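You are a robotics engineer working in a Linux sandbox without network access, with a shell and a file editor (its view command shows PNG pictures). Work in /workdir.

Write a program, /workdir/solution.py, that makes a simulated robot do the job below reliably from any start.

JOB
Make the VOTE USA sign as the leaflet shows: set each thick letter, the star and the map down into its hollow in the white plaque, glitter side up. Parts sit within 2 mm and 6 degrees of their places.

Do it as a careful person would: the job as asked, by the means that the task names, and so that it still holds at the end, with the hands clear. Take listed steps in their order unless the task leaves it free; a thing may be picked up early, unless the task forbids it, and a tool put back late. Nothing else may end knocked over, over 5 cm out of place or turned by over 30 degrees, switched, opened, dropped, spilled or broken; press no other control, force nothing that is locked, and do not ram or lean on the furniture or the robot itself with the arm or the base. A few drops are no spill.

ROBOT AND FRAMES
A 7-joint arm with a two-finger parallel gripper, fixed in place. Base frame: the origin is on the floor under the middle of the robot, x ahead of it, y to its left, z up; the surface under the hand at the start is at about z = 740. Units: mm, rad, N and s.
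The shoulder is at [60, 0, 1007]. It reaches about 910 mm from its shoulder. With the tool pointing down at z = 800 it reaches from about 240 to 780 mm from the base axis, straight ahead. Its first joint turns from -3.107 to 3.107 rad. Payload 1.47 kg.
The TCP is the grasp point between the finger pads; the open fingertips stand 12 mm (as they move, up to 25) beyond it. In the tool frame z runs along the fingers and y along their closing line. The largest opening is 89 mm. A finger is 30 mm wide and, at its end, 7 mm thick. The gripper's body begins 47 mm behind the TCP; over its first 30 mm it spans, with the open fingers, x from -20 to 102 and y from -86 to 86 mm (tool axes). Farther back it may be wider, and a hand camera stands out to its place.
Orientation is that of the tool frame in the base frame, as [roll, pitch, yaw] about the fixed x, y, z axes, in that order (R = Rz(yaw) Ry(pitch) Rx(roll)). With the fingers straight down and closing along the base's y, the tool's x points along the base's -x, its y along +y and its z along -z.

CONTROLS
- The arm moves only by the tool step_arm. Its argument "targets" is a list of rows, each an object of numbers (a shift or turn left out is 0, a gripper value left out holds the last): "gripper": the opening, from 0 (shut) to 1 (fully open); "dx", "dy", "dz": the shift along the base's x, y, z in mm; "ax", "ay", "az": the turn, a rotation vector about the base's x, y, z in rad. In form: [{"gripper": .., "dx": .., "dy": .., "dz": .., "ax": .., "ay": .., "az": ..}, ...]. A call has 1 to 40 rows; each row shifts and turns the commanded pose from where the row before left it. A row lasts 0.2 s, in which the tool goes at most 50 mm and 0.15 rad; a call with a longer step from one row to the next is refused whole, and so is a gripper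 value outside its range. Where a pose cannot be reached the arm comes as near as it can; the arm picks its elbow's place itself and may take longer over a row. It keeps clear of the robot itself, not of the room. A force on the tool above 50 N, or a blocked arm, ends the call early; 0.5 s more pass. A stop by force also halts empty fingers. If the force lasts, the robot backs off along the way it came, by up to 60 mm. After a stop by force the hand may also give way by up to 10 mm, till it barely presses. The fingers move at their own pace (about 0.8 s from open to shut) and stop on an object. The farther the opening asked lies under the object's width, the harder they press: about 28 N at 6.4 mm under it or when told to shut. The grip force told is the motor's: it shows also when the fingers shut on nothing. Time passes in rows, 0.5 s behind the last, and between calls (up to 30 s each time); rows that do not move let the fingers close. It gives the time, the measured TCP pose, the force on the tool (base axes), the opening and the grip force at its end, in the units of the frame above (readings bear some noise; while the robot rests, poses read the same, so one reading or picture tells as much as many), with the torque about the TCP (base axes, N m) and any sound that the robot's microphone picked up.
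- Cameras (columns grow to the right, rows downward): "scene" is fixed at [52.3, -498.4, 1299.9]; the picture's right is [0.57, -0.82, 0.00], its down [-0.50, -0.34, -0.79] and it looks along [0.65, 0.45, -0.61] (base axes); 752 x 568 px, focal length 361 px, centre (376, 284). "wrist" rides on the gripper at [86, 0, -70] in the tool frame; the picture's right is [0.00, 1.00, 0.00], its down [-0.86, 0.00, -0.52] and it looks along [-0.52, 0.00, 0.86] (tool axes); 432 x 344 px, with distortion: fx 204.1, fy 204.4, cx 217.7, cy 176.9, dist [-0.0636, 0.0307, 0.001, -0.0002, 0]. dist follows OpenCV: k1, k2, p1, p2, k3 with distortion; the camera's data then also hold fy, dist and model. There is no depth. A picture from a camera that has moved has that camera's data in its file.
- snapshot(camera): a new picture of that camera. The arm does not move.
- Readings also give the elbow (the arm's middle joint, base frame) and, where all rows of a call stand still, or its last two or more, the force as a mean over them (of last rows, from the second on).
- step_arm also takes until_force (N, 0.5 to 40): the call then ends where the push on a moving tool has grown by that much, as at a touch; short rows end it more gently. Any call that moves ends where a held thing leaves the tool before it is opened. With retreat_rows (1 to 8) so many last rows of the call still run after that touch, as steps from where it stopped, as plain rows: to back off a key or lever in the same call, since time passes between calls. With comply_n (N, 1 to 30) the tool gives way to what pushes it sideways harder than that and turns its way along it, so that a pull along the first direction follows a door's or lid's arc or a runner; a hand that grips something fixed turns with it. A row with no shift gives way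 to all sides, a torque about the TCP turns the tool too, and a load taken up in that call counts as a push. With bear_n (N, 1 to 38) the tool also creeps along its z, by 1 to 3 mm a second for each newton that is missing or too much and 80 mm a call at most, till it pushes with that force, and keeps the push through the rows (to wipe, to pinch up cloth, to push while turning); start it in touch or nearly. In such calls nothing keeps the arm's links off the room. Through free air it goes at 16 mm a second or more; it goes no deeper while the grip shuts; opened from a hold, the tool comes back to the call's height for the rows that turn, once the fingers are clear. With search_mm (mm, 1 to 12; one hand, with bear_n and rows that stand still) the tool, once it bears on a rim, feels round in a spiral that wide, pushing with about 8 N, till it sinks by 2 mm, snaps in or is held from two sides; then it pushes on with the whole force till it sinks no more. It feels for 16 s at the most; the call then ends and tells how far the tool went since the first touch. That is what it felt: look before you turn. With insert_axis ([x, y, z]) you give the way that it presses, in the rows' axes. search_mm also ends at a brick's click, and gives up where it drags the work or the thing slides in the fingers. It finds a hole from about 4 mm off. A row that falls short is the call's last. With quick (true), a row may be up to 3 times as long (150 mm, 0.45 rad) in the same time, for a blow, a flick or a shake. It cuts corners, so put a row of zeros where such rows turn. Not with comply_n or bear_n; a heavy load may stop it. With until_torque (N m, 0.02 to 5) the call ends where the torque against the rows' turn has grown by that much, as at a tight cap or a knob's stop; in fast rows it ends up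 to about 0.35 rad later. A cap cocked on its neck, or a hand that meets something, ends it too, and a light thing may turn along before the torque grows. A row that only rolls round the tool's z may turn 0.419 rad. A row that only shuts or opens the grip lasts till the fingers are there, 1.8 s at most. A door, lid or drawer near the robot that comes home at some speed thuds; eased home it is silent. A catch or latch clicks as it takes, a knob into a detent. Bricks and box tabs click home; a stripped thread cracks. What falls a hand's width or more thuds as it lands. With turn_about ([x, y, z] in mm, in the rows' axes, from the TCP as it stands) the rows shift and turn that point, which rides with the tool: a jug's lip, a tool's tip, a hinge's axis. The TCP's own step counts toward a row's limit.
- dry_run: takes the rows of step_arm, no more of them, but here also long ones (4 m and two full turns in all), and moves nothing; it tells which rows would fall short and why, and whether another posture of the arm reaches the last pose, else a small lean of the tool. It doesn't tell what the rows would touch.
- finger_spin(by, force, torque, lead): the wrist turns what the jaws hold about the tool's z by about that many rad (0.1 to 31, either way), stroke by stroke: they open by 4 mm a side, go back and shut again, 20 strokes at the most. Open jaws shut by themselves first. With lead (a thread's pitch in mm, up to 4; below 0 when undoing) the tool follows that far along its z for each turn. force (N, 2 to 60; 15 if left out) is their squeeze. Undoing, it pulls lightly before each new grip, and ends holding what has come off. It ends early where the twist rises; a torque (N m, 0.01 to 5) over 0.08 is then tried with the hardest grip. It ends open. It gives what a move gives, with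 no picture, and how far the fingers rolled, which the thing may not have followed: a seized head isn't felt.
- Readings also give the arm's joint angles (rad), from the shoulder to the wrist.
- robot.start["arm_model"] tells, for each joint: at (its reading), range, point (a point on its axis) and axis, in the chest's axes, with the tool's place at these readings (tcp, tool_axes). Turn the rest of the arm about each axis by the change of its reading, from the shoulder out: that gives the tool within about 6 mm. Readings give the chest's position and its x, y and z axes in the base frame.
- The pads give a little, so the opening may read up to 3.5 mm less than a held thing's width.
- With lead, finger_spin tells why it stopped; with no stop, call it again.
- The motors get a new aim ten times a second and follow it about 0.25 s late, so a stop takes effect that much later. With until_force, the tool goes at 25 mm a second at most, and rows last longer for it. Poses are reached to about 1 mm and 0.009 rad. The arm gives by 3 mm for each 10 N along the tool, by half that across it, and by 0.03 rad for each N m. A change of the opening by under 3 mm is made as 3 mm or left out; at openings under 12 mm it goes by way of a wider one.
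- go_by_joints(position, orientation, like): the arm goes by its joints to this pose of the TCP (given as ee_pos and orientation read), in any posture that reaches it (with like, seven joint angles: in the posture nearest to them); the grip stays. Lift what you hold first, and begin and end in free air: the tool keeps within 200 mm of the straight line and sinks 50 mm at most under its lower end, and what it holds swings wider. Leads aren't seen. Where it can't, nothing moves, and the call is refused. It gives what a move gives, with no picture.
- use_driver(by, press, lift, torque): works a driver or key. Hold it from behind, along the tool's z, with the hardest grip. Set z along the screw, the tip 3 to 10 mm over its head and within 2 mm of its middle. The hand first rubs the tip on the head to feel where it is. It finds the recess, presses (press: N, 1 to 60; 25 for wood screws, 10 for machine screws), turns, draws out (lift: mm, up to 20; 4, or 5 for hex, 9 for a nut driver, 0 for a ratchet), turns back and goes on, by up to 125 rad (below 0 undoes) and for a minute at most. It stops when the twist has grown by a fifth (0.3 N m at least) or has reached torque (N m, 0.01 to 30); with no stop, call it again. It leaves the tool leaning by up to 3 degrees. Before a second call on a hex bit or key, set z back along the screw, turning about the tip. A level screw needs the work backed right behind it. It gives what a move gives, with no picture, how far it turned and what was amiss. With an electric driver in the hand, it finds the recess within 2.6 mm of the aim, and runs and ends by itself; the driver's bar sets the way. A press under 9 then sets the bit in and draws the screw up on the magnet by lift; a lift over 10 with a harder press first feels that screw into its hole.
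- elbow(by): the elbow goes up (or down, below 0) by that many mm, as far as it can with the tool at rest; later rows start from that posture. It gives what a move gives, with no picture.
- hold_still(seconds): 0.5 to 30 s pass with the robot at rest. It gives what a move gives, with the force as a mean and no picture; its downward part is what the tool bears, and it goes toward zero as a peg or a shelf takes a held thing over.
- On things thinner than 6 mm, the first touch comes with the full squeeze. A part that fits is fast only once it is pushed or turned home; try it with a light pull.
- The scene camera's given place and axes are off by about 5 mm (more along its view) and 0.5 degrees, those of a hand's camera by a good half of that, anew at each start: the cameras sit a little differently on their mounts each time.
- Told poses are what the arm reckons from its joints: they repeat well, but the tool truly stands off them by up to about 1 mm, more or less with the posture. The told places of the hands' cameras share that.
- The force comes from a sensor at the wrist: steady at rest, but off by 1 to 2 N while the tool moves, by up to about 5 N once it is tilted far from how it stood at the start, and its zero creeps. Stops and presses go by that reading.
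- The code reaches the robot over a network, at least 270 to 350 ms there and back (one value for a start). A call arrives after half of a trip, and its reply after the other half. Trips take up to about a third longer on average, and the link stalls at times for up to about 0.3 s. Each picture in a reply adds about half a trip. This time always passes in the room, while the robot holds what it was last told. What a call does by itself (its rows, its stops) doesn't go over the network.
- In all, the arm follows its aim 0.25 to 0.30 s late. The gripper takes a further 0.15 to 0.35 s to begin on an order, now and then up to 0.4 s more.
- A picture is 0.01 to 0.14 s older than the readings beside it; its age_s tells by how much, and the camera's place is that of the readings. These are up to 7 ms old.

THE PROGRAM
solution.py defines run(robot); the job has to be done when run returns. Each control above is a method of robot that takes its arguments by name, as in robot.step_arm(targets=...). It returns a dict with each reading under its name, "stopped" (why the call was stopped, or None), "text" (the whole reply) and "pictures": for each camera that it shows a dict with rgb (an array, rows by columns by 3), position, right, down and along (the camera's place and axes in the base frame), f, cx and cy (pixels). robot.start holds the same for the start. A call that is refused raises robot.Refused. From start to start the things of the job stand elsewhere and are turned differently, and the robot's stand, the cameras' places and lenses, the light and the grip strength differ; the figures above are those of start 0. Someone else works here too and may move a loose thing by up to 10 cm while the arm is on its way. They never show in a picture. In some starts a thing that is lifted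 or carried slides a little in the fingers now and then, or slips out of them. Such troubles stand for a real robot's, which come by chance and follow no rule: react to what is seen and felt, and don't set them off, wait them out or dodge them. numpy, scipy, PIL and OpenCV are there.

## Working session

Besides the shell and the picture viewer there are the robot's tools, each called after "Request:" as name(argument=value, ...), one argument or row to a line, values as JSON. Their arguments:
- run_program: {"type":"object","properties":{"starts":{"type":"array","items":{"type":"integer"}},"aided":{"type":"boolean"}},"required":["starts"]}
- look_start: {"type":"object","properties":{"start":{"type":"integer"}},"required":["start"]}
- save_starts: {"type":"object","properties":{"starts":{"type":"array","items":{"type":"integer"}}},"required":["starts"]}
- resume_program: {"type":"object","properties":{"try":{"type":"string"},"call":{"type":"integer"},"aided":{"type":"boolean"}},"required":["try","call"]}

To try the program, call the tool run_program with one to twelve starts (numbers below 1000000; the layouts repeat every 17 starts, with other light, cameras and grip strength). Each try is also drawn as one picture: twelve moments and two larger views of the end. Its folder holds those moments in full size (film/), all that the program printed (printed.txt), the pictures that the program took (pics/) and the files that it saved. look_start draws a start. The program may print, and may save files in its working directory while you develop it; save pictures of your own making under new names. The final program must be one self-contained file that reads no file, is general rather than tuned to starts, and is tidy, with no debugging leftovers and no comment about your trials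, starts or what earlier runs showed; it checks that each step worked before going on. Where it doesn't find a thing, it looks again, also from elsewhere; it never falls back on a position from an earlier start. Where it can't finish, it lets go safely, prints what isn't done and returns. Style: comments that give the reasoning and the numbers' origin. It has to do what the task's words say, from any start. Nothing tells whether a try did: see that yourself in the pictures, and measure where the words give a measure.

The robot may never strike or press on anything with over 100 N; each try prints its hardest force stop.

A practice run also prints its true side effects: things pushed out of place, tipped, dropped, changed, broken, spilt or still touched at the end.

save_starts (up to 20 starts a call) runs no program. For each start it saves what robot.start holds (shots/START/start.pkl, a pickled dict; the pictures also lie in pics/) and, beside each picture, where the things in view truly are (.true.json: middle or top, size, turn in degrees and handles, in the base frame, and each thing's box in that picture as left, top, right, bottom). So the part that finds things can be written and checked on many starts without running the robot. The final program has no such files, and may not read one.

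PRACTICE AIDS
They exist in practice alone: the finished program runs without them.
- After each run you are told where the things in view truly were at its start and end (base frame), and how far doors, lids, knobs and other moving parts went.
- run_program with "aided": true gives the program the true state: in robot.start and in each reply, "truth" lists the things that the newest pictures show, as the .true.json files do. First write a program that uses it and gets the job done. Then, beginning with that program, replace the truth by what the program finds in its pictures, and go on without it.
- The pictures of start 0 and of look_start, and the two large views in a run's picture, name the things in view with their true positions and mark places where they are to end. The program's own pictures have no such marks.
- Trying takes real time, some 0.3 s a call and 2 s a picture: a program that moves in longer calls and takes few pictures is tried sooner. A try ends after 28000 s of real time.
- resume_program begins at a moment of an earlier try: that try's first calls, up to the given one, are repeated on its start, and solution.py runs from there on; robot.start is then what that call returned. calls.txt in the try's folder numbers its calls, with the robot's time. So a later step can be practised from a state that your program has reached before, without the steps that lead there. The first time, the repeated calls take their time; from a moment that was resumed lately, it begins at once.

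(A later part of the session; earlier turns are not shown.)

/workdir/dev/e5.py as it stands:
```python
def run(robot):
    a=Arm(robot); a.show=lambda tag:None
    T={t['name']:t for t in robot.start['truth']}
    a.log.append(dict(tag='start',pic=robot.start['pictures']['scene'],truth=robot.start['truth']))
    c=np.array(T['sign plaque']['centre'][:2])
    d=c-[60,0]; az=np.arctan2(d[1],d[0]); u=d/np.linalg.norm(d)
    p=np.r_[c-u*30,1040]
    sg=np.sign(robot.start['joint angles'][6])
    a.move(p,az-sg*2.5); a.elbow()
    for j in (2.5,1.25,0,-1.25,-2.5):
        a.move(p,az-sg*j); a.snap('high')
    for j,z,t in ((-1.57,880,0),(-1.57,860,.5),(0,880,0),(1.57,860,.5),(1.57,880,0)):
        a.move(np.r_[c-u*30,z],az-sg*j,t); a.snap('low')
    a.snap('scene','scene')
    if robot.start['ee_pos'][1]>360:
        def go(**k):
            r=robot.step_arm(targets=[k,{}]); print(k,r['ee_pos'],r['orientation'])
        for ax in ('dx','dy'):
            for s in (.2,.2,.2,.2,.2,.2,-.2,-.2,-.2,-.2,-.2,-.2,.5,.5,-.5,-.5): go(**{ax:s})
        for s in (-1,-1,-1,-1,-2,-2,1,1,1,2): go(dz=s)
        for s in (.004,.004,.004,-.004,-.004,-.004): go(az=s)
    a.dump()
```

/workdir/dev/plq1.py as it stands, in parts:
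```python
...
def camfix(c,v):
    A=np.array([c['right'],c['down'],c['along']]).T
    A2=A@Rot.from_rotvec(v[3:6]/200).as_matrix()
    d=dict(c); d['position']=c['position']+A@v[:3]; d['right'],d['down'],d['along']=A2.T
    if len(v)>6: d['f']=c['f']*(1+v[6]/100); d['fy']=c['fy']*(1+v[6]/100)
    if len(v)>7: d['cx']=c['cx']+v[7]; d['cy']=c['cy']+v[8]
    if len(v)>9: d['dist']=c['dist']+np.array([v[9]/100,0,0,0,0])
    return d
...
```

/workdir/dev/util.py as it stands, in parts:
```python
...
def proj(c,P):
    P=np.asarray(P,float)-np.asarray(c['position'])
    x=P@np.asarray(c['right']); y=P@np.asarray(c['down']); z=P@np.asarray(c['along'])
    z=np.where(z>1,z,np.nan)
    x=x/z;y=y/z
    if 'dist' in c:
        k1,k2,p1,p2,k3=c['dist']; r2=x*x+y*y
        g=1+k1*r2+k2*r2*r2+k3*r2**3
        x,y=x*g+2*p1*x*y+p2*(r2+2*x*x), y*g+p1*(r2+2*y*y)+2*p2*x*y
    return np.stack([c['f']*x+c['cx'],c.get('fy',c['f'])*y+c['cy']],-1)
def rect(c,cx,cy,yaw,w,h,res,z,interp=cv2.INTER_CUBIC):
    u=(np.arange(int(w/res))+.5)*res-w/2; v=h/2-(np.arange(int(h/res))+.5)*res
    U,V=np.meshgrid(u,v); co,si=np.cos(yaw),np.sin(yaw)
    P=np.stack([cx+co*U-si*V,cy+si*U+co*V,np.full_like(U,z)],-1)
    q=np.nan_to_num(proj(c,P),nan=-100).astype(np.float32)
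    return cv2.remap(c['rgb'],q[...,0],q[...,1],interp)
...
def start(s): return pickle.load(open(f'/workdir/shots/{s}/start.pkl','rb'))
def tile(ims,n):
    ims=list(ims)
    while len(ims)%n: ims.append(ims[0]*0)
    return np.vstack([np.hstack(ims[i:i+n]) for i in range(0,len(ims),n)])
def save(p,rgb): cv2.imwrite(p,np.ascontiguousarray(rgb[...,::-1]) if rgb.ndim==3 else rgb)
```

Request:
run_program(
  starts=[9,10,11,12,13,14,15,16],
  aided=true,
)

```text
start 9: the program ran to its end; ended at 35 s after 23 calls; force stops 0; side effects: none; picture: runs/009_start9/film.png
truly, at the start (base frame, mm): sign plaque middle [463.0, 365.0, 749.0], turned -31.0 degrees; thick v letter middle [787.0, 33.0, 748.0], turned 108.0 degrees; thick o letter middle [643.0, 12.0, 748.0], turned -6.0 degrees; thick t letter middle [866.0, 123.0, 748.0], turned 27.0 degrees; thick e letter middle [575.0, 64.0, 748.0], turned -122.0 degrees; thick u letter middle [660.0, 217.0, 748.0], turned 142.0 degrees; thick s letter middle [470.0, 163.0, 748.0], turned 120.0 degrees; thick a letter middle [633.0, 149.0, 748.0], turned -101.0 degrees; thick red star middle [716.0, 91.0, 748.0], turned -129.0 degrees; thick glitter map inlay middle [757.0, 163.0, 748.0], turned -49.0 degrees; sign leaflet middle [731.0, 395.0, 873.0], turned -44.0 degrees
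truly, at the end (base frame, mm): sign plaque middle [463.0, 365.0, 749.0], turned -31.0 degrees; thick v letter middle [787.0, 33.0, 748.0], turned 108.0 degrees; thick o letter middle [643.0, 12.0, 748.0], turned -6.0 degrees; thick t letter middle [866.0, 123.0, 748.0], turned 27.0 degrees; thick e letter middle [575.0, 64.0, 748.0], turned -122.0 degrees; thick u letter middle [660.0, 217.0, 748.0], turned 142.0 degrees; thick s letter middle [470.0, 163.0, 748.0], turned 120.0 degrees; thick a letter middle [633.0, 149.0, 748.0], turned -101.0 degrees; thick red star middle [716.0, 91.0, 748.0], turned -129.0 degrees; thick glitter map inlay middle [757.0, 163.0, 748.0], turned -49.0 degrees; sign leaflet middle [731.0, 395.0, 873.0], turned -44.0 degrees; thumb nut middle [212.0, 481.0, 746.0], turned -45.0 degrees; clamp frame middle [258.0, 597.0, 757.0], turned -43.0 degrees; frame rest middle [258.0, 597.0, 746.0], turned -45.0 degrees

start 10: the program ran to its end; ended at 35 s after 23 calls; force stops 0; side effects: none; picture: runs/009_start10/film.png
truly, at the start (base frame, mm): sign plaque middle [368.0, 403.0, 749.0], turned -45.0 degrees; thick v letter middle [627.0, 88.0, 748.0], turned 129.0 degrees; thick o letter middle [370.0, 199.0, 748.0], turned -16.0 degrees; thick t letter middle [512.0, 228.0, 748.0], turned 122.0 degrees; thick e letter middle [539.0, 2.0, 748.0], turned -13.0 degrees; thick u letter middle [603.0, 202.0, 748.0], turned -151.0 degrees; thick s letter middle [482.0, 164.0, 748.0], turned 17.0 degrees; thick a letter middle [764.0, 311.0, 748.0], turned -38.0 degrees; thick red star middle [684.0, 169.0, 748.0], turned 30.0 degrees; thick glitter map inlay middle [560.0, 119.0, 748.0], turned -120.0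 degrees
truly, at the end (base frame, mm): sign plaque middle [368.0, 403.0, 749.0], turned -45.0 degrees; thick v letter middle [627.0, 88.0, 748.0], turned 129.0 degrees; thick o letter middle [370.0, 199.0, 748.0], turned -16.0 degrees; thick t letter middle [512.0, 228.0, 748.0], turned 122.0 degrees; thick e letter middle [539.0, 2.0, 748.0], turned -13.0 degrees; thick u letter middle [603.0, 202.0, 748.0], turned -151.0 degrees; thick s letter middle [482.0, 164.0, 748.0], turned 17.0 degrees; thick red star middle [684.0, 169.0, 748.0], turned 30.0 degrees; thick glitter map inlay middle [560.0, 119.0, 748.0], turned -120.0 degrees; sign leaflet middle [566.0, 488.0, 873.0], turned -45.0 degrees

start 11: the program ran to its end; ended at 37 s after 23 calls; force stops 0; side effects: none; picture: runs/009_start11/film.png
truly, at the start (base frame, mm): sign plaque middle [479.0, 234.0, 749.0], turned -42.0 degrees; thick v letter middle [594.0, 72.0, 748.0], turned 90.0 degrees; thick o letter middle [513.0, -38.0, 748.0], turned -18.0 degrees; thick t letter middle [345.0, 160.0, 748.0], turned -91.0 degrees; thick e letter middle [715.0, -42.0, 748.0], turned -116.0 degrees; thick u letter middle [463.0, 31.0, 748.0], turned -30.0 degrees; thick s letter middle [659.0, 113.0, 748.0], turned -174.0 degrees; thick a letter middle [418.0, 98.0, 748.0], turned 38.0 degrees; thick red star middle [783.0, 101.0, 748.0], turned 9.0 degrees; thick glitter map inlay middle [598.0, -82.0, 748.0], turned 116.0 degrees
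truly, at the end (base frame, mm): sign plaque middle [479.0, 234.0, 749.0], turned -42.0 degrees; thick v letter middle [594.0, 72.0, 748.0], turned 90.0 degrees; thick o letter middle [513.0, -38.0, 748.0], turned -18.0 degrees; thick t letter middle [345.0, 160.0, 748.0], turned -91.0 degrees; thick e letter middle [715.0, -42.0, 748.0], turned -116.0 degrees; thick u letter middle [463.0, 31.0, 748.0], turned -30.0 degrees; thick s letter middle [659.0, 113.0, 748.0], turned -174.0 degrees; thick a letter middle [418.0, 98.0, 748.0], turned 38.0 degrees; thick red star middle [783.0, 101.0, 748.0], turned 9.0 degrees; thick glitter map inlay middle [598.0, -82.0, 748.0], turned 116.0 degrees; sign leaflet middle [603.0, 382.0, 873.0], turned -44.0 degrees; thumb nut middle [141.0, 411.0, 746.0], turned -45.0 degrees; clamp frame middle [187.0, 527.0, 757.0], turned -43.0 degrees; frame rest middle [187.0, 527.0, 746.0], turned -45.0 degrees

start 12: the program ran to its end; ended at 36 s after 23 calls; force stops 0; side effects: none; picture: runs/009_start12/film.png
truly, at the start (base frame, mm): sign plaque middle [446.0, -69.0, 749.0], turned -90.0 degrees; thick v letter middle [339.0, -343.0, 748.0], turned 59.0 degrees; thick o letter middle [361.0, -261.0, 748.0], turned -165.0 degrees; thick t letter middle [484.0, -393.0, 748.0], turned -119.0 degrees; thick e letter middle [507.0, -290.0, 748.0], turned -60.0 degrees; thick u letter middle [409.0, -344.0, 748.0], turned -88.0 degrees; thick s letter middle [321.0, -434.0, 748.0], turned 74.0 degrees; thick a letter middle [400.0, -437.0, 748.0], turned 139.0 degrees; thick red star middle [502.0, -474.0, 748.0], turned 33.0 degrees; thick glitter map inlay middle [323.0, -12.0, 748.0], turned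 57.0 degrees; sign leaflet middle [651.0, -145.0, 873.0], turned -90.0 degrees
truly, at the end (base frame, mm): sign plaque middle [446.0, -69.0, 749.0], turned -90.0 degrees; thick v letter middle [339.0, -343.0, 748.0], turned 59.0 degrees; thick s letter middle [321.0, -434.0, 748.0], turned 74.0 degrees; thick glitter map inlay middle [323.0, -12.0, 748.0], turned 57.0 degrees; sign leaflet middle [651.0, -145.0, 873.0], turned -90.0 degrees; thumb nut middle [340.0, 241.0, 746.0], turned -90.0 degrees; clamp frame middle [455.0, 290.0, 757.0], turned -88.0 degrees; frame rest middle [455.0, 290.0, 746.0], turned -90.0 degrees; thumb nut middle [320.0, 299.0, 746.0], turned -90.0 degrees; thumb nut middle [340.0, 357.0, 746.0], turned -90.0 degrees

start 13: the program ran to its end; ended at 38 s after 23 calls; force stops 0; side effects: none; picture: runs/009_start13/film.png
truly, at the start (base frame, mm): sign plaque middle [457.0, 338.0, 749.0], turned -44.0 degrees; thick v letter middle [614.0, 59.0, 748.0], turned -89.0 degrees; thick o letter middle [487.0, 144.0, 748.0], turned 173.0 degrees; thick t letter middle [558.0, 198.0, 748.0], turned 50.0 degrees; thick e letter middle [697.0, 71.0, 748.0], turned -28.0 degrees; thick u letter middle [558.0, 108.0, 748.0], turned -41.0 degrees; thick s letter middle [337.0, 250.0, 748.0], turned -176.0 degrees; thick red star middle [780.0, 123.0, 748.0], turned -17.0 degrees; thick glitter map inlay middle [648.0, 172.0, 748.0], turned 4.0 degrees
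truly, at the end (base frame, mm): sign plaque middle [457.0, 338.0, 749.0], turned -44.0 degrees; thick v letter middle [614.0, 59.0, 748.0], turned -89.0 degrees; thick o letter middle [487.0, 144.0, 748.0], turned 173.0 degrees; thick u letter middle [558.0, 108.0, 748.0], turned -41.0 degrees; thick s letter middle [337.0, 250.0, 748.0], turned -176.0 degrees; thick red star middle [780.0, 123.0, 748.0], turned -17.0 degrees; sign leaflet middle [631.0, 429.0, 873.0], turned -45.0 degrees; thumb nut middle [141.0, 482.0, 746.0], turned -45.0 degrees; clamp frame middle [188.0, 597.0, 757.0], turned -43.0 degrees; frame rest middle [188.0, 597.0, 746.0], turned -45.0 degrees; thumb nut middle [86.0, 508.0, 746.0], turned -45.0 degrees

start 14: the program ran to its end; ended at 37 s after 23 calls; force stops 0; side effects: none; picture: runs/009_start14/film.png
truly, at the start (base frame, mm): sign plaque middle [421.0, -9.0, 749.0], turned -93.0 degrees; thick v letter middle [337.0, -350.0, 748.0], turned -55.0 degrees; thick o letter middle [361.0, -227.0, 748.0], turned -86.0 degrees; thick t letter middle [446.0, -281.0, 748.0], turned 133.0 degrees; thick e letter middle [577.0, -365.0, 748.0], turned 154.0 degrees; thick u letter middle [453.0, -185.0, 748.0], turned 122.0 degrees; thick s letter middle [322.0, -426.0, 748.0], turned -28.0 degrees; thick a letter middle [294.0, -192.0, 748.0], turned -107.0 degrees; thick red star middle [489.0, -383.0, 748.0], turned -45.0 degrees; thick glitter map inlay middle [290.0, -88.0, 748.0], turned 11.0 degrees
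truly, at the end (base frame, mm): sign plaque middle [421.0, -9.0, 749.0], turned -93.0 degrees; thick v letter middle [337.0, -350.0, 748.0], turned -55.0 degrees; thick o letter middle [361.0, -227.0, 748.0], turned -86.0 degrees; thick u letter middle [453.0, -185.0, 748.0], turned 122.0 degrees; thick s letter middle [322.0, -426.0, 748.0], turned -28.0 degrees; thick a letter middle [294.0, -192.0, 748.0], turned -107.0 degrees; thick glitter map inlay middle [290.0, -88.0, 748.0], turned 11.0 degrees; sign leaflet middle [644.0, -103.0, 873.0], turned -92.0 degrees; thumb nut middle [340.0, 291.0, 746.0], turned -90.0 degrees; clamp frame middle [455.0, 340.0, 757.0], turned -88.0 degrees; frame rest middle [455.0, 340.0, 746.0], turned -90.0 degrees; thumb nut middle [320.0, 349.0, 746.0], turned -90.0 degrees; thumb nut middle [340.0, 407.0, 746.0], turned -90.0 degrees

start 15: the program ran to its end; ended at 34 s after 23 calls; force stops 0; side effects: none; picture: runs/009_start15/film.png
truly, at the start (base frame, mm): sign plaque middle [497.0, 342.0, 749.0], turned -43.0 degrees; thick v letter middle [804.0, 70.0, 748.0], turned 99.0 degrees; thick o letter middle [650.0, 40.0, 748.0], turned -9.0 degrees; thick t letter middle [696.0, 211.0, 748.0], turned -59.0 degrees; thick e letter middle [469.0, 159.0, 748.0], turned 29.0 degrees; thick u letter middle [709.0, 0.0, 748.0], turned -130.0 degrees; thick s letter middle [606.0, 171.0, 748.0], turned -35.0 degrees; thick a letter middle [552.0, 102.0, 748.0], turned -145.0 degrees; thick red star middle [727.0, 106.0, 748.0], turned -85.0 degrees; thick glitter map inlay middle [866.0, 129.0, 748.0], turned 44.0 degrees
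truly, at the end (base frame, mm): sign plaque middle [497.0, 342.0, 749.0], turned -43.0 degrees; thick v letter middle [804.0, 70.0, 748.0], turned 99.0 degrees; thick o letter middle [650.0, 40.0, 748.0], turned -9.0 degrees; thick t letter middle [696.0, 211.0, 748.0], turned -59.0 degrees; thick e letter middle [469.0, 159.0, 748.0], turned 29.0 degrees; thick u letter middle [709.0, 0.0, 748.0], turned -130.0 degrees; thick s letter middle [606.0, 171.0, 748.0], turned -35.0 degrees; thick a letter middle [552.0, 102.0, 748.0], turned -145.0 degrees; thick red star middle [727.0, 106.0, 748.0], turned -85.0 degrees; thick glitter map inlay middle [866.0, 129.0, 748.0], turned 44.0 degrees; sign leaflet middle [725.0, 404.0, 873.0], turned -44.0 degrees; thumb nut middle [212.0, 481.0, 746.0], turned -45.0 degrees; clamp frame middle [258.0, 597.0, 757.0], turned -43.0 degrees; frame rest middle [258.0, 597.0, 746.0], turned -45.0 degrees; thumb nut middle [156.0, 508.0, 746.0], turned -45.0 degrees; thumb nut middle [130.0, 564.0, 746.0], turned -45.0 degrees

start 16: the program ran to its end; ended at 36 s after 23 calls; force stops 0; side effects: none; picture: runs/009_start16/film.png
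truly, at the start (base frame, mm): sign plaque middle [349.0, 386.0, 749.0], turned -64.0 degrees; thick v letter middle [546.0, 72.0, 748.0], turned 118.0 degrees; thick o letter middle [687.0, 182.0, 748.0], turned 112.0 degrees; thick t letter middle [425.0, 167.0, 748.0], turned -95.0 degrees; thick u letter middle [466.0, 114.0, 748.0], turned 178.0 degrees; thick s letter middle [575.0, 217.0, 748.0], turned 26.0 degrees; thick a letter middle [634.0, 137.0, 748.0], turned 144.0 degrees; thick red star middle [517.0, 7.0, 748.0], turned 124.0 degrees; thick glitter map inlay middle [481.0, 238.0, 748.0], turned 56.0 degrees
truly, at the end (base frame, mm): sign plaque middle [349.0, 386.0, 749.0], turned -64.0 degrees; thick v letter middle [546.0, 72.0, 748.0], turned 118.0 degrees; thick o letter middle [687.0, 182.0, 748.0], turned 112.0 degrees; thick t letter middle [425.0, 167.0, 748.0], turned -95.0 degrees; thick u letter middle [466.0, 114.0, 748.0], turned 178.0 degrees; thick s letter middle [575.0, 217.0, 748.0], turned 26.0 degrees; thick a letter middle [634.0, 137.0, 748.0], turned 144.0 degrees; thick red star middle [517.0, 7.0, 748.0], turned 124.0 degrees; thick glitter map inlay middle [481.0, 238.0, 748.0], turned 56.0 degrees; sign leaflet middle [570.0, 479.0, 873.0], turned -45.0 degrees
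```

```bash
cd /workdir/dev; cat > data.py <<'E'
import glob,pickle,numpy as np
def log(s):
    return pickle.load(open(glob.glob(f'/workdir/runs/00[89]_start{s}/log.pkl')[0],'rb'))
def T(s):
    L=log(s); d={}
    for l in L[::-1]:
        for t in l['truth'] or []: d[t['name']]=t
    return d
E
python3 - <<'E'
from util import *; from data import *
ims=[]
for s in range(17):
    d=T(s); im=np.full((400,400,3),255,np.uint8)
    f=lambda p:(int(200-(p[1]-50)*.28),int(380-p[0]*.38*.28/.38))
    f=lambda p:(int(200-(p[1]-50)*.33),int(370-p[0]*.33))
    def box(c,yaw,w,h,col):
        a=np.radians(yaw); R=np.array([[np.cos(a),-np.sin(a)],[np.sin(a),np.cos(a)]])
        P=np.array([[1,1],[1,-1],[-1,-1],[-1,1]])*[w/2,h/2]@R.T+c[:2]
        cv2.polylines(im,[np.array([f(p) for p in P])],True,col,1)
    for n,t in d.items():
        if n.startswith('thick'):
            box(t['centre'],t['yaw'],*t['size'][:2],(200,0,0)); cv2.putText(im,n.split()[1][0].upper() if 'letter' in n else n.split()[2][0],(f(t['centre'])[0]-4,f(t['centre'])[1]+4),0,.35,(0,0,0),1)
        else: box(t['centre'],t['yaw'],*t['size'][:2],(0,0,200) if 'sign' in n else (120,120,120))
    for r in (725,815): cv2.circle(im,f((60,0)),int(r*.33),(0,180,0),1)
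    cv2.circle(im,f((60,0)),4,(0,0,0),-1)
    st=start(s); cv2.circle(im,f(st['ee_pos']),3,(255,0,255),-1)
    cv2.putText(im,str(s)+' j7 %.1f'%st['joint angles'][6],(5,20),0,.6,(0,0,0),1)
    ims.append(im)
    print(s,sum(n.startswith('thick') for n in d),np.round(st['ee_pos']),np.round(st['orientation'],2),np.round(st['pictures']['scene']['position']))
save('a.png',tile(ims,5))
E
```

```text
0 9 [ 366.  370. 1027.] [-3.14  0.    3.14] [  52. -498. 1300.]
1 9 [ 225.  350. 1074.] [-3.14  0.    3.14] [ 399.  498. 1299.]
2 9 [ 324.  335. 1048.] [-3.14  0.   -3.14] [ 221.  648. 1299.]
3 8 [ 413.    4. 1061.] [-3.14  0.    3.14] [  53.  649. 1300.]
4 9 [ 388.  -50. 1008.] [-3.14  0.    3.14] [ 399.  498. 1459.]
5 9 [ 378.  -51. 1091.] [-3.14  0.    3.14] [ 401.  498. 1459.]
6 9 [ 468.  100. 1030.] [ 3.14  0.   -3.14] [  52.  649. 1460.]
7 9 [ 396.  358. 1060.] [ 3.14  0.   -3.14] [  53.  500. 1300.]
8 9 [ 447.  264. 1036.] [3.14 0.   3.14] [  52.  649. 1300.]
9 9 [ 414.  167. 1026.] [-3.14  0.    3.14] [  53.  500. 1300.]
10 9 [ 456.   83. 1079.] [3.14 0.   3.14] [ 221.  498. 1299.]
11 9 [ 462.  -20. 1018.] [-3.14  0.   -3.14] [  52. -498. 1300.]
12 9 [ 436. -156. 1054.] [-3.14  0.    3.14] [ 401.  498. 1459.]
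13 9 [ 378. -105. 1084.] [-3.14  0.   -3.14] [  51.  648. 1460.]
14 9 [ 148. -378.  998.] [-3.14  0.    3.14] [ 220.  497. 1300.]
15 9 [ 376.  110. 1048.] [-3.14 -0.    3.14] [  50.  648. 1459.]
16 9 [ 408.   63. 1044.] [ 3.14  0.   -3.14] [  51.  498. 1299.]
```

View /workdir/dev/a.png

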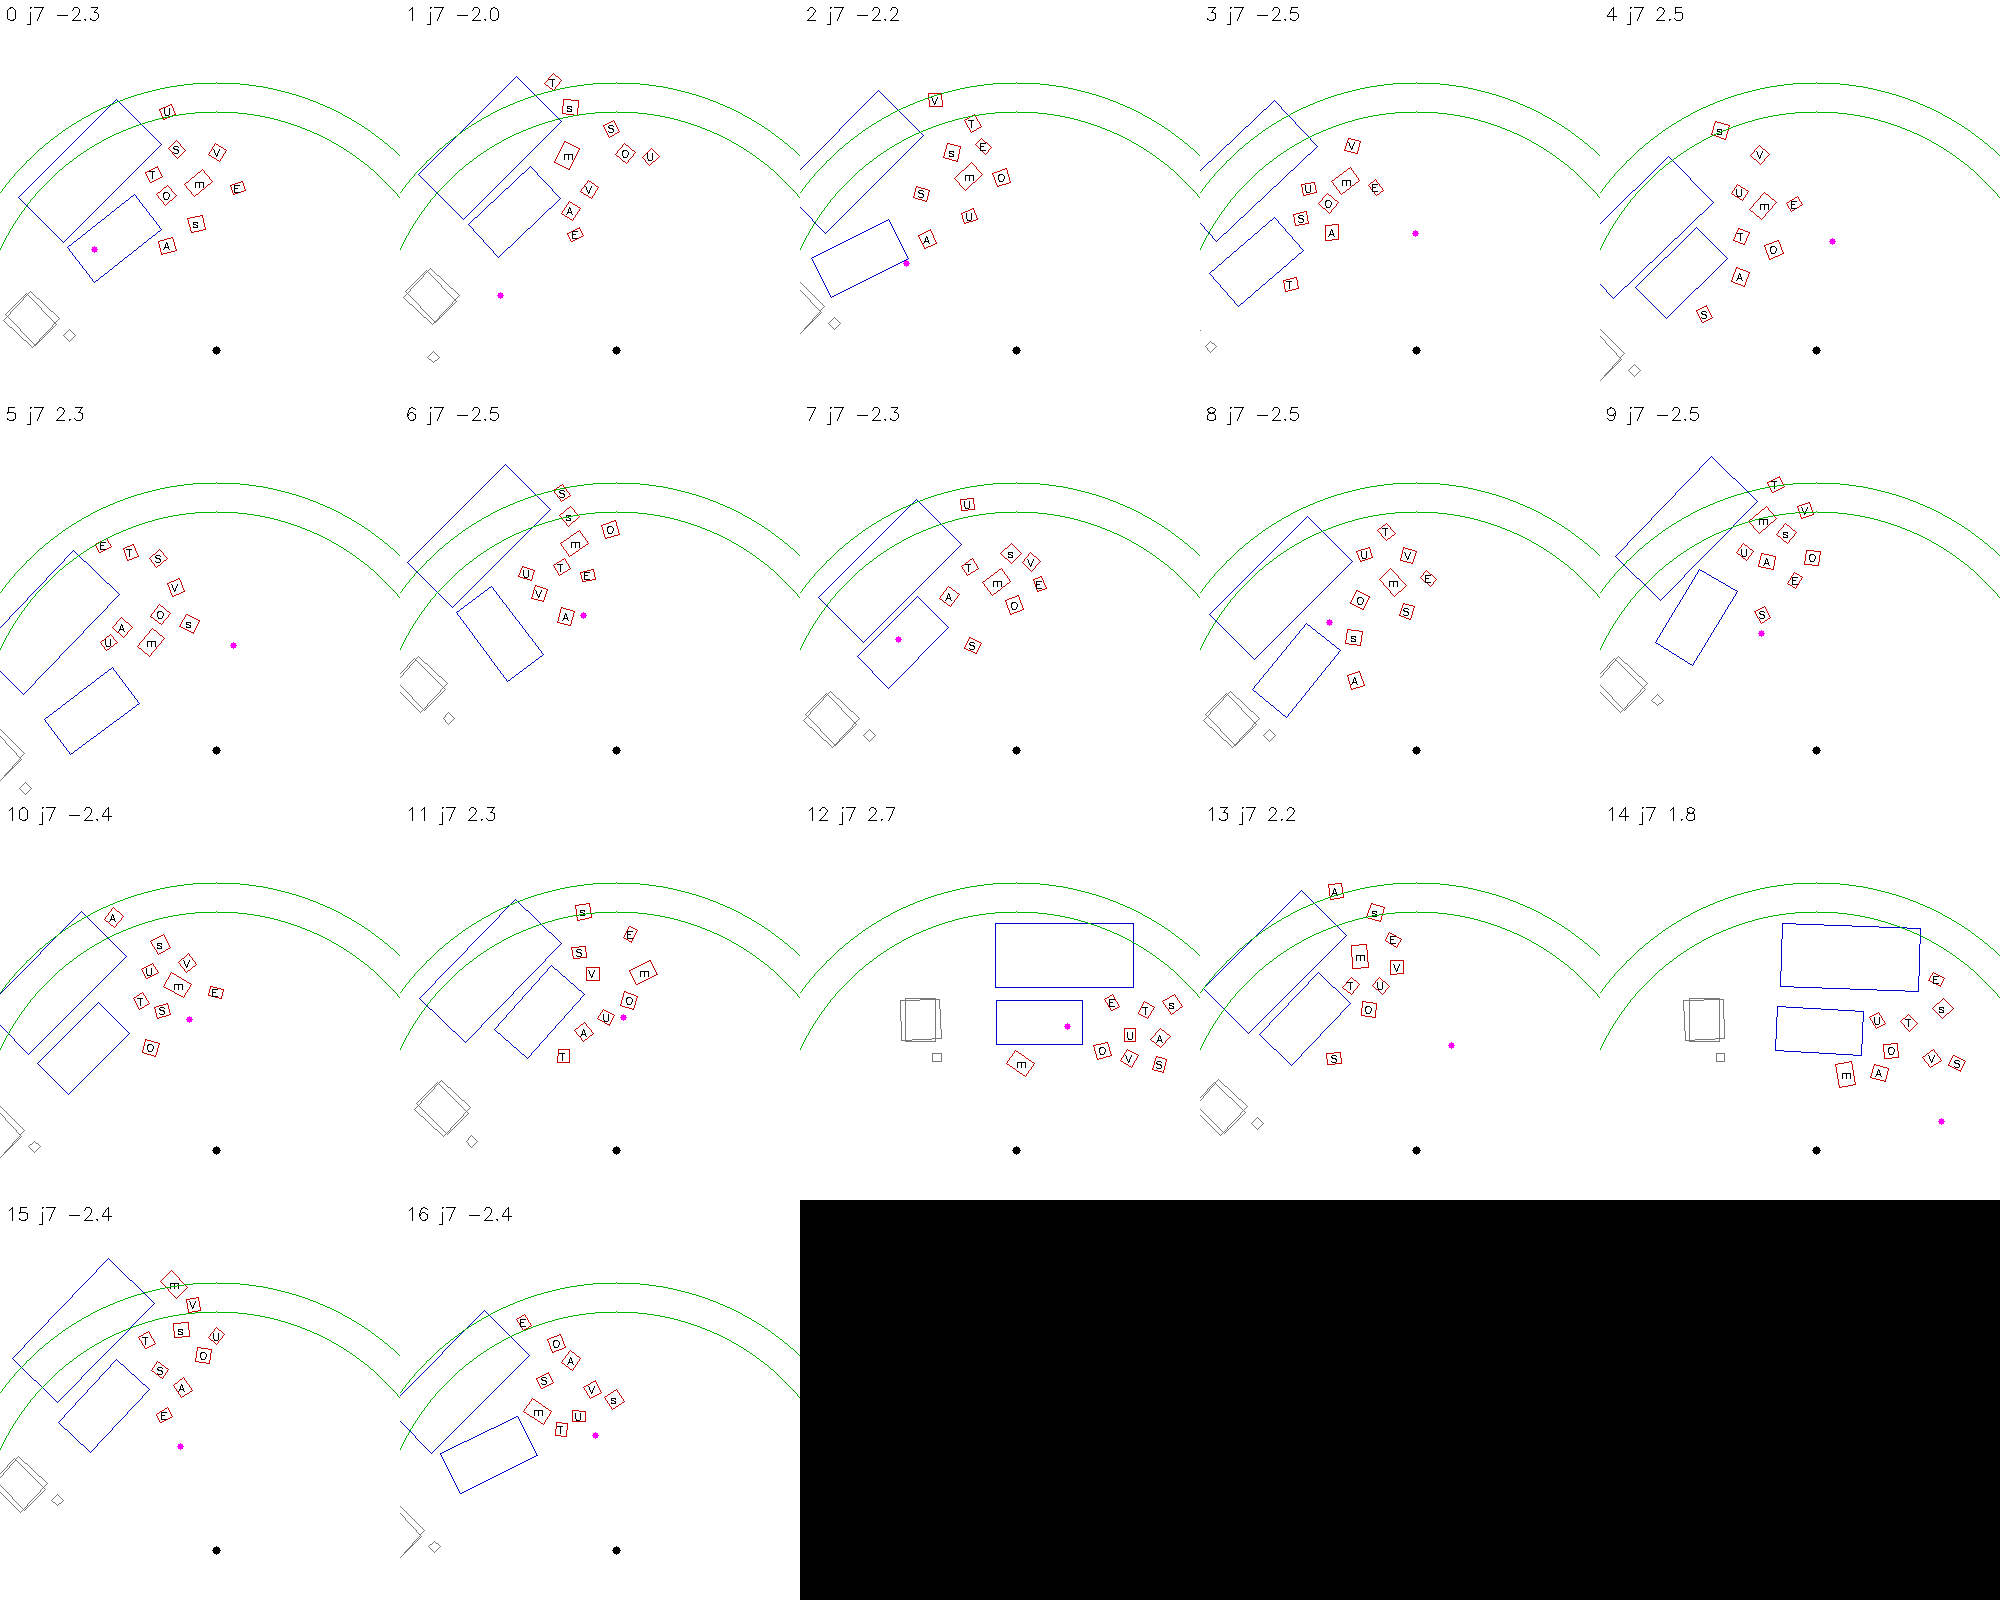

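```bash
cd /workdir/dev; python3 - <<'E'
from util import *; from data import *
ims=[]
for s in (1,3,13):
    L=log(s)
    ims+=[l['pic']['rgb'] for l in L[1:6]]+[l['pic']['rgb'] for l in L[6:9]]
save('a.png',tile(ims,4))
E
```

```text
(no output)
```

View /workdir/dev/a.png

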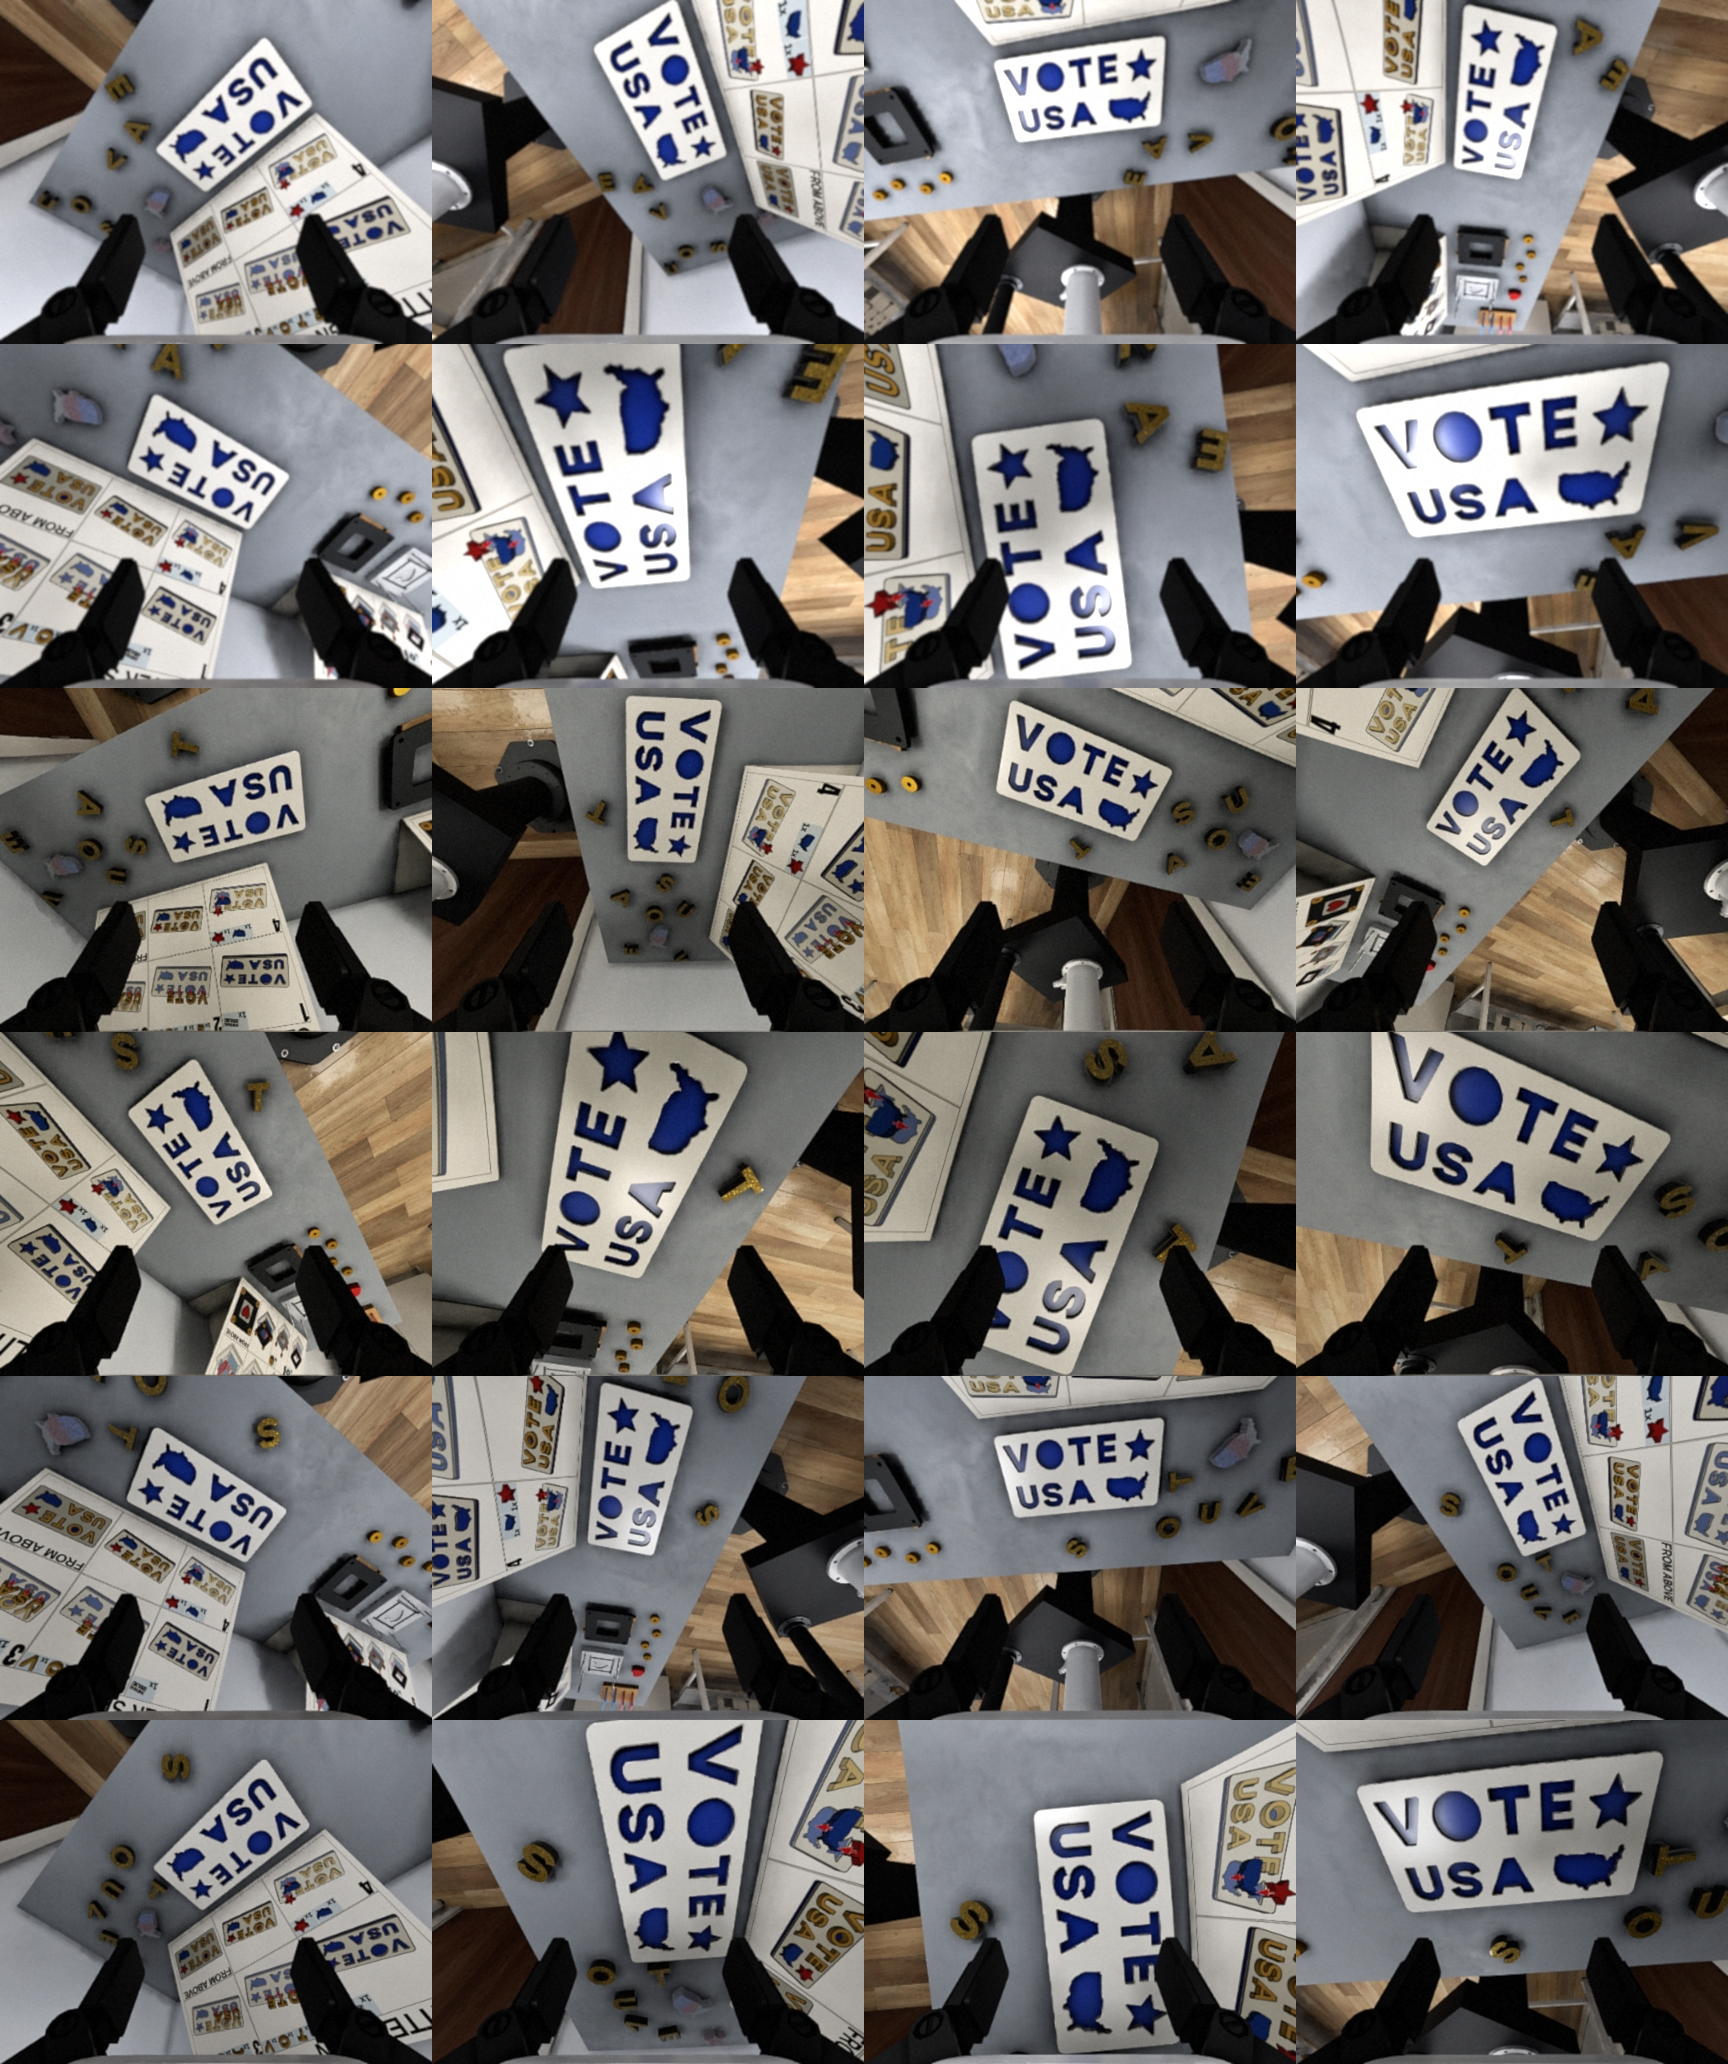

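```bash
cd /workdir/dev; python3 - <<'E'
from util import *; from data import *
from plq1 import camfix
cal={29:[-1.217,-4.265,.613,-.515,.537,.153], 46:[.329,1.432,-5.227,-.285,.059,.399], 63:[1.711,1.006,-3.751,-.38,-.236,.628]}
ims=[]
for s in (29,46,63):
    L=pickle.load(open(f'../runs/005_start{s}/log.pkl','rb'))
    print([ (l['tag'],int(l['r']['ee_pos'][2])) for l in L if l['tag']!='plaque'])
    for l in L:
        if l['tag']=='plaque' or not l['truth']: continue
        for t in l['truth']:
            if t['name']==l['tag'] and ('star' in t['name'] or 'map' in t['name'] or ' s ' in t['name']):
                im=rect(camfix(l['pic'],np.array(cal[s])),*t['centre'][:2],np.radians(t['yaw']),100,100,.4,755.3).astype(float)
                ims.append(np.clip(im/np.median(im)*110,0,255).astype(np.uint8))
print(len(ims)); save('a.png',tile(ims,6))
for s in range(17):
    st=start(s); print(s,st['chest position'],st['arm_model'].keys() if s==0 else '',end=';')
print(start(0)['arm_model'])
E
cut -c1-90 ../runs/008_start0/printed.txt | head -50
```

```text
[('far', 998), ('thick glitter map inlay', 793), ('thick glitter map inlay', 793), ('thick glitter map inlay', 793), ('thick o letter', 793), ('thick o letter', 793), ('thick o letter', 793), ('thick v letter', 793), ('thick v letter', 793), ('thick v letter', 793), ('thick s letter', 793), ('thick s letter', 793), ('thick s letter', 793), ('thick a letter', 793), ('thick a letter', 793), ('thick a letter', 794), ('thick u letter', 793), ('thick u letter', 793), ('thick u letter', 793), ('thick red star', 793), ('thick red star', 793), ('thick red star', 793), ('thick t letter', 793), ('thick t letter', 793), ('thick t letter', 793), ('thick e letter', 793), ('thick e letter', 793), ('thick e letter', 793), ('shut',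 799)]
[('far', 998), ('thick glitter map inlay', 792), ('thick glitter map inlay', 793), ('thick glitter map inlay', 793), ('thick o letter', 792), ('thick o letter', 792), ('thick o letter', 792), ('thick v letter', 792), ('thick v letter', 793), ('thick v letter', 792), ('thick s letter', 792), ('thick s letter', 793), ('thick s letter', 792), ('thick a letter', 793), ('thick a letter', 793), ('thick a letter', 792), ('thick u letter', 793), ('thick u letter', 793), ('thick u letter', 793), ('thick red star', 792), ('thick red star', 792), ('thick red star', 792), ('thick t letter', 793), ('thick t letter', 793), ('thick t letter', 792), ('thick e letter', 793), ('thick e letter', 793), ('thick e letter', 793), ('shut', 798)]
[('far', 1001), ('thick glitter map inlay', 796), ('thick glitter map inlay', 796), ('thick glitter map inlay', 796), ('thick o letter', 796), ('thick o letter', 796), ('thick o letter', 796), ('thick v letter', 796), ('thick v letter', 796), ('thick v letter', 796), ('thick s letter', 796), ('thick s letter', 796), ('thick s letter', 796), ('thick a letter', 796), ('thick a letter', 796), ('thick a letter', 796), ('thick u letter', 796), ('thick u letter', 796), ('thick u letter', 796), ('thick red star', 796), ('thick red star', 796), ('thick red star', 796), ('thick t letter', 796), ('thick t letter', 796), ('thick t letter', 796), ('thick e letter', 796), ('thick e letter', 795), ('thick e letter', 795), ('shut', 801)]
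27
0 [-0.0, 0.3, 1007.0] dict_keys(['at', 'range', 'point', 'axis', 'slides', 'tcp', 'tool_axes']);1 [-0.1, -0.0, 1007.0] ;2 [-0.1, 0.2, 1007.1] ;3 [-0.1, 0.2, 1007.0] ;4 [-0.1, -0.1, 1006.9] ;5 [0.1, 0.0, 1007.0] ;6 [-0.1, -0.1, 1006.9] ;7 [-0.0, 0.0, 1006.9] ;8 [-0.0, -0.0, 1007.2] ;9 [-0.1, -0.1, 1006.9] ;10 [-0.0, -0.0, 1007.0] ;11 [-0.1, -0.0, 1007.0] ;12 [0.0, -0.0, 1007.1] ;13 [-0.1, 0.0, 1007.1] ;14 [0.0, 0.1, 1007.0] ;15 [-0.1, -0.0, 1006.9] ;16 [-0.0, 0.1, 1007.1] ;{'at': [0.84701, 0.00454, 0.03421, 1.86227, -0.00052, 1.27374, -2.26107], 'range': [[-3.05433, 3.05433], [-2.02458, 2.05949], [-3.05433, 3.05433], [-0.05236, 3.15905], [-3.05433, 3.05433], [-1.65806, 3.10669], [-3.05433, 3.05433]], 'point': [[60.0, 0.0, 0.0], [60.0, 0.0, 0.0], [60.9, 1.0, 293.0], [94.3, 41.5, 292.8], [317.1, 311.7, 266.9], [317.1, 311.7, 266.9], [365.5, 370.4, 170.0]], 'axis': [[0.0, 0.0, 1.0], [-0.7493, 0.6623, 0.0], [0.0031, 0.0035, 1.0], [-0.7715, 0.6362, 0.0002], [0.6085, 0.7379, -0.2918], [-0.7716, 0.6361, -0.0003], [0.0008, 0.0006, -1.0]], 'slides': [False, False, False, False, False, False, False], 'tcp': [365.7, 370.5, 20.2], 'tool_axes': [[-1.0, -0.0008, -0.0008], [-0.0008, 1.0, 0.0006], [0.0008, 0.0006, -1.0]]}
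{'dx': 0.2} [375.3, 289.0, 880.1] [3.139, -0.004, 2.309]
{'dx': 0.2} [377.0, 288.7, 879.9] [3.139, -0.004, 2.309]
{'dx': 0.2} [376.9, 288.8, 879.9] [3.139, -0.004, 2.309]
{'dx': 0.2} [376.9, 288.8, 879.9] [3.139, -0.004, 2.309]
{'dx': 0.2} [376.9, 288.8, 879.9] [3.139, -0.004, 2.309]
{'dx': 0.2} [376.9, 288.8, 879.9] [3.139, -0.004, 2.309]
{'dx': -0.2} [376.9, 288.8, 879.9] [3.139, -0.004, 2.309]
{'dx': -0.2} [376.9, 288.8, 879.9] [3.139, -0.004, 2.309]
{'dx': -0.2} [376.9, 288.8, 879.9] [3.139, -0.004, 2.309]
{'dx': -0.2} [376.9, 288.8, 879.9] [3.139, -0.004, 2.309]
{'dx': -0.2} [376.9, 288.8, 879.9] [3.139, -0.004, 2.309]
{'dx': -0.2} [375.5, 289.1, 880.1] [3.139, -0.004, 2.309]
{'dx': 0.5} [377.1, 288.8, 880.0] [3.139, -0.004, 2.309]
{'dx': 0.5} [377.0, 288.8, 880.0] [3.139, -0.004, 2.309]
{'dx': -0.5} [377.0, 288.8, 880.0] [3.139, -0.004, 2.309]
{'dx': -0.5} [375.4, 289.2, 880.0] [3.139, -0.004, 2.309]
{'dy': 0.2} [375.5, 289.1, 880.0] [3.139, -0.004, 2.309]
{'dy': 0.2} [375.5, 289.1, 880.0] [3.139, -0.004, 2.309]
{'dy': 0.2} [376.1, 289.6, 880.2] [3.139, -0.004, 2.309]
{'dy': 0.2} [376.0, 289.6, 880.2] [3.139, -0.004, 2.309]
{'dy': 0.2} [376.0, 289.6, 880.2] [3.139, -0.004, 2.309]
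{'dy': 0.2} [375.7, 290.2, 880.2] [3.139, -0.004, 2.309]
{'dy': -0.2} [375.7, 290.3, 880.2] [3.139, -0.004, 2.309]
{'dy': -0.2} [376.3, 289.4, 880.2] [3.139, -0.004, 2.309]
{'dy': -0.2} [376.2, 289.5, 880.2] [3.139, -0.004, 2.309]
{'dy': -0.2} [376.2, 289.5, 880.2] [3.139, -0.004, 2.309]
{'dy': -0.2} [376.2, 289.5, 880.2] [3.139, -0.004, 2.309]
{'dy': -0.2} [375.5, 288.9, 880.2] [3.139, -0.004, 2.309]
{'dy': 0.5} [375.5, 288.9, 880.2] [3.139, -0.004, 2.309]
{'dy': 0.5} [376.3, 289.4, 880.1] [3.139, -0.004, 2.309]
{'dy': -0.5} [376.2, 289.4, 880.1] [3.139, -0.004, 2.309]
{'dy': -0.5} [375.4, 288.8, 880.0] [3.139, -0.004, 2.309]
{'dz': -1} [375.5, 288.9, 878.9] [3.141, -0.004, 2.309]
{'dz': -1} [375.4, 289.0, 878.2] [3.141, -0.004, 2.309]
{'dz': -1} [375.4, 288.9, 877.0] [3.141, -0.004, 2.309]
{'dz': -1} [375.3, 288.9, 876.1] [3.141, -0.004, 2.309]
{'dz': -2} [375.7, 289.0, 873.9] [3.141, -0.004, 2.309]
{'dz': -2} [375.4, 289.1, 872.0] [3.141, -0.004, 2.309]
{'dz': 1} [375.5, 289.2, 872.1] [3.139, -0.004, 2.309]
{'dz': 1} [375.6, 289.4, 873.3] [3.139, -0.004, 2.309]
{'dz': 1} [375.8, 289.0, 874.4] [3.139, -0.004, 2.309]
{'dz': 2} [375.8, 289.2, 876.8] [3.139, -0.004, 2.309]
{'az': 0.004} [375.8, 289.2, 876.7] [3.14, -0.003, 2.318]
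{'az': 0.004} [375.8, 289.2, 876.8] [3.14, -0.003, 2.318]
{'az': 0.004} [375.8, 289.2, 876.8] [3.14, -0.003, 2.326]
{'az': -0.004} [375.8, 289.2, 876.8] [3.14, -0.003, 2.318]
{'az': -0.004} [375.8, 289.2, 876.8] [3.14, -0.003, 2.318]
{'az': -0.004} [375.8, 289.2, 876.8] [3.14, -0.003, 2.318]
```

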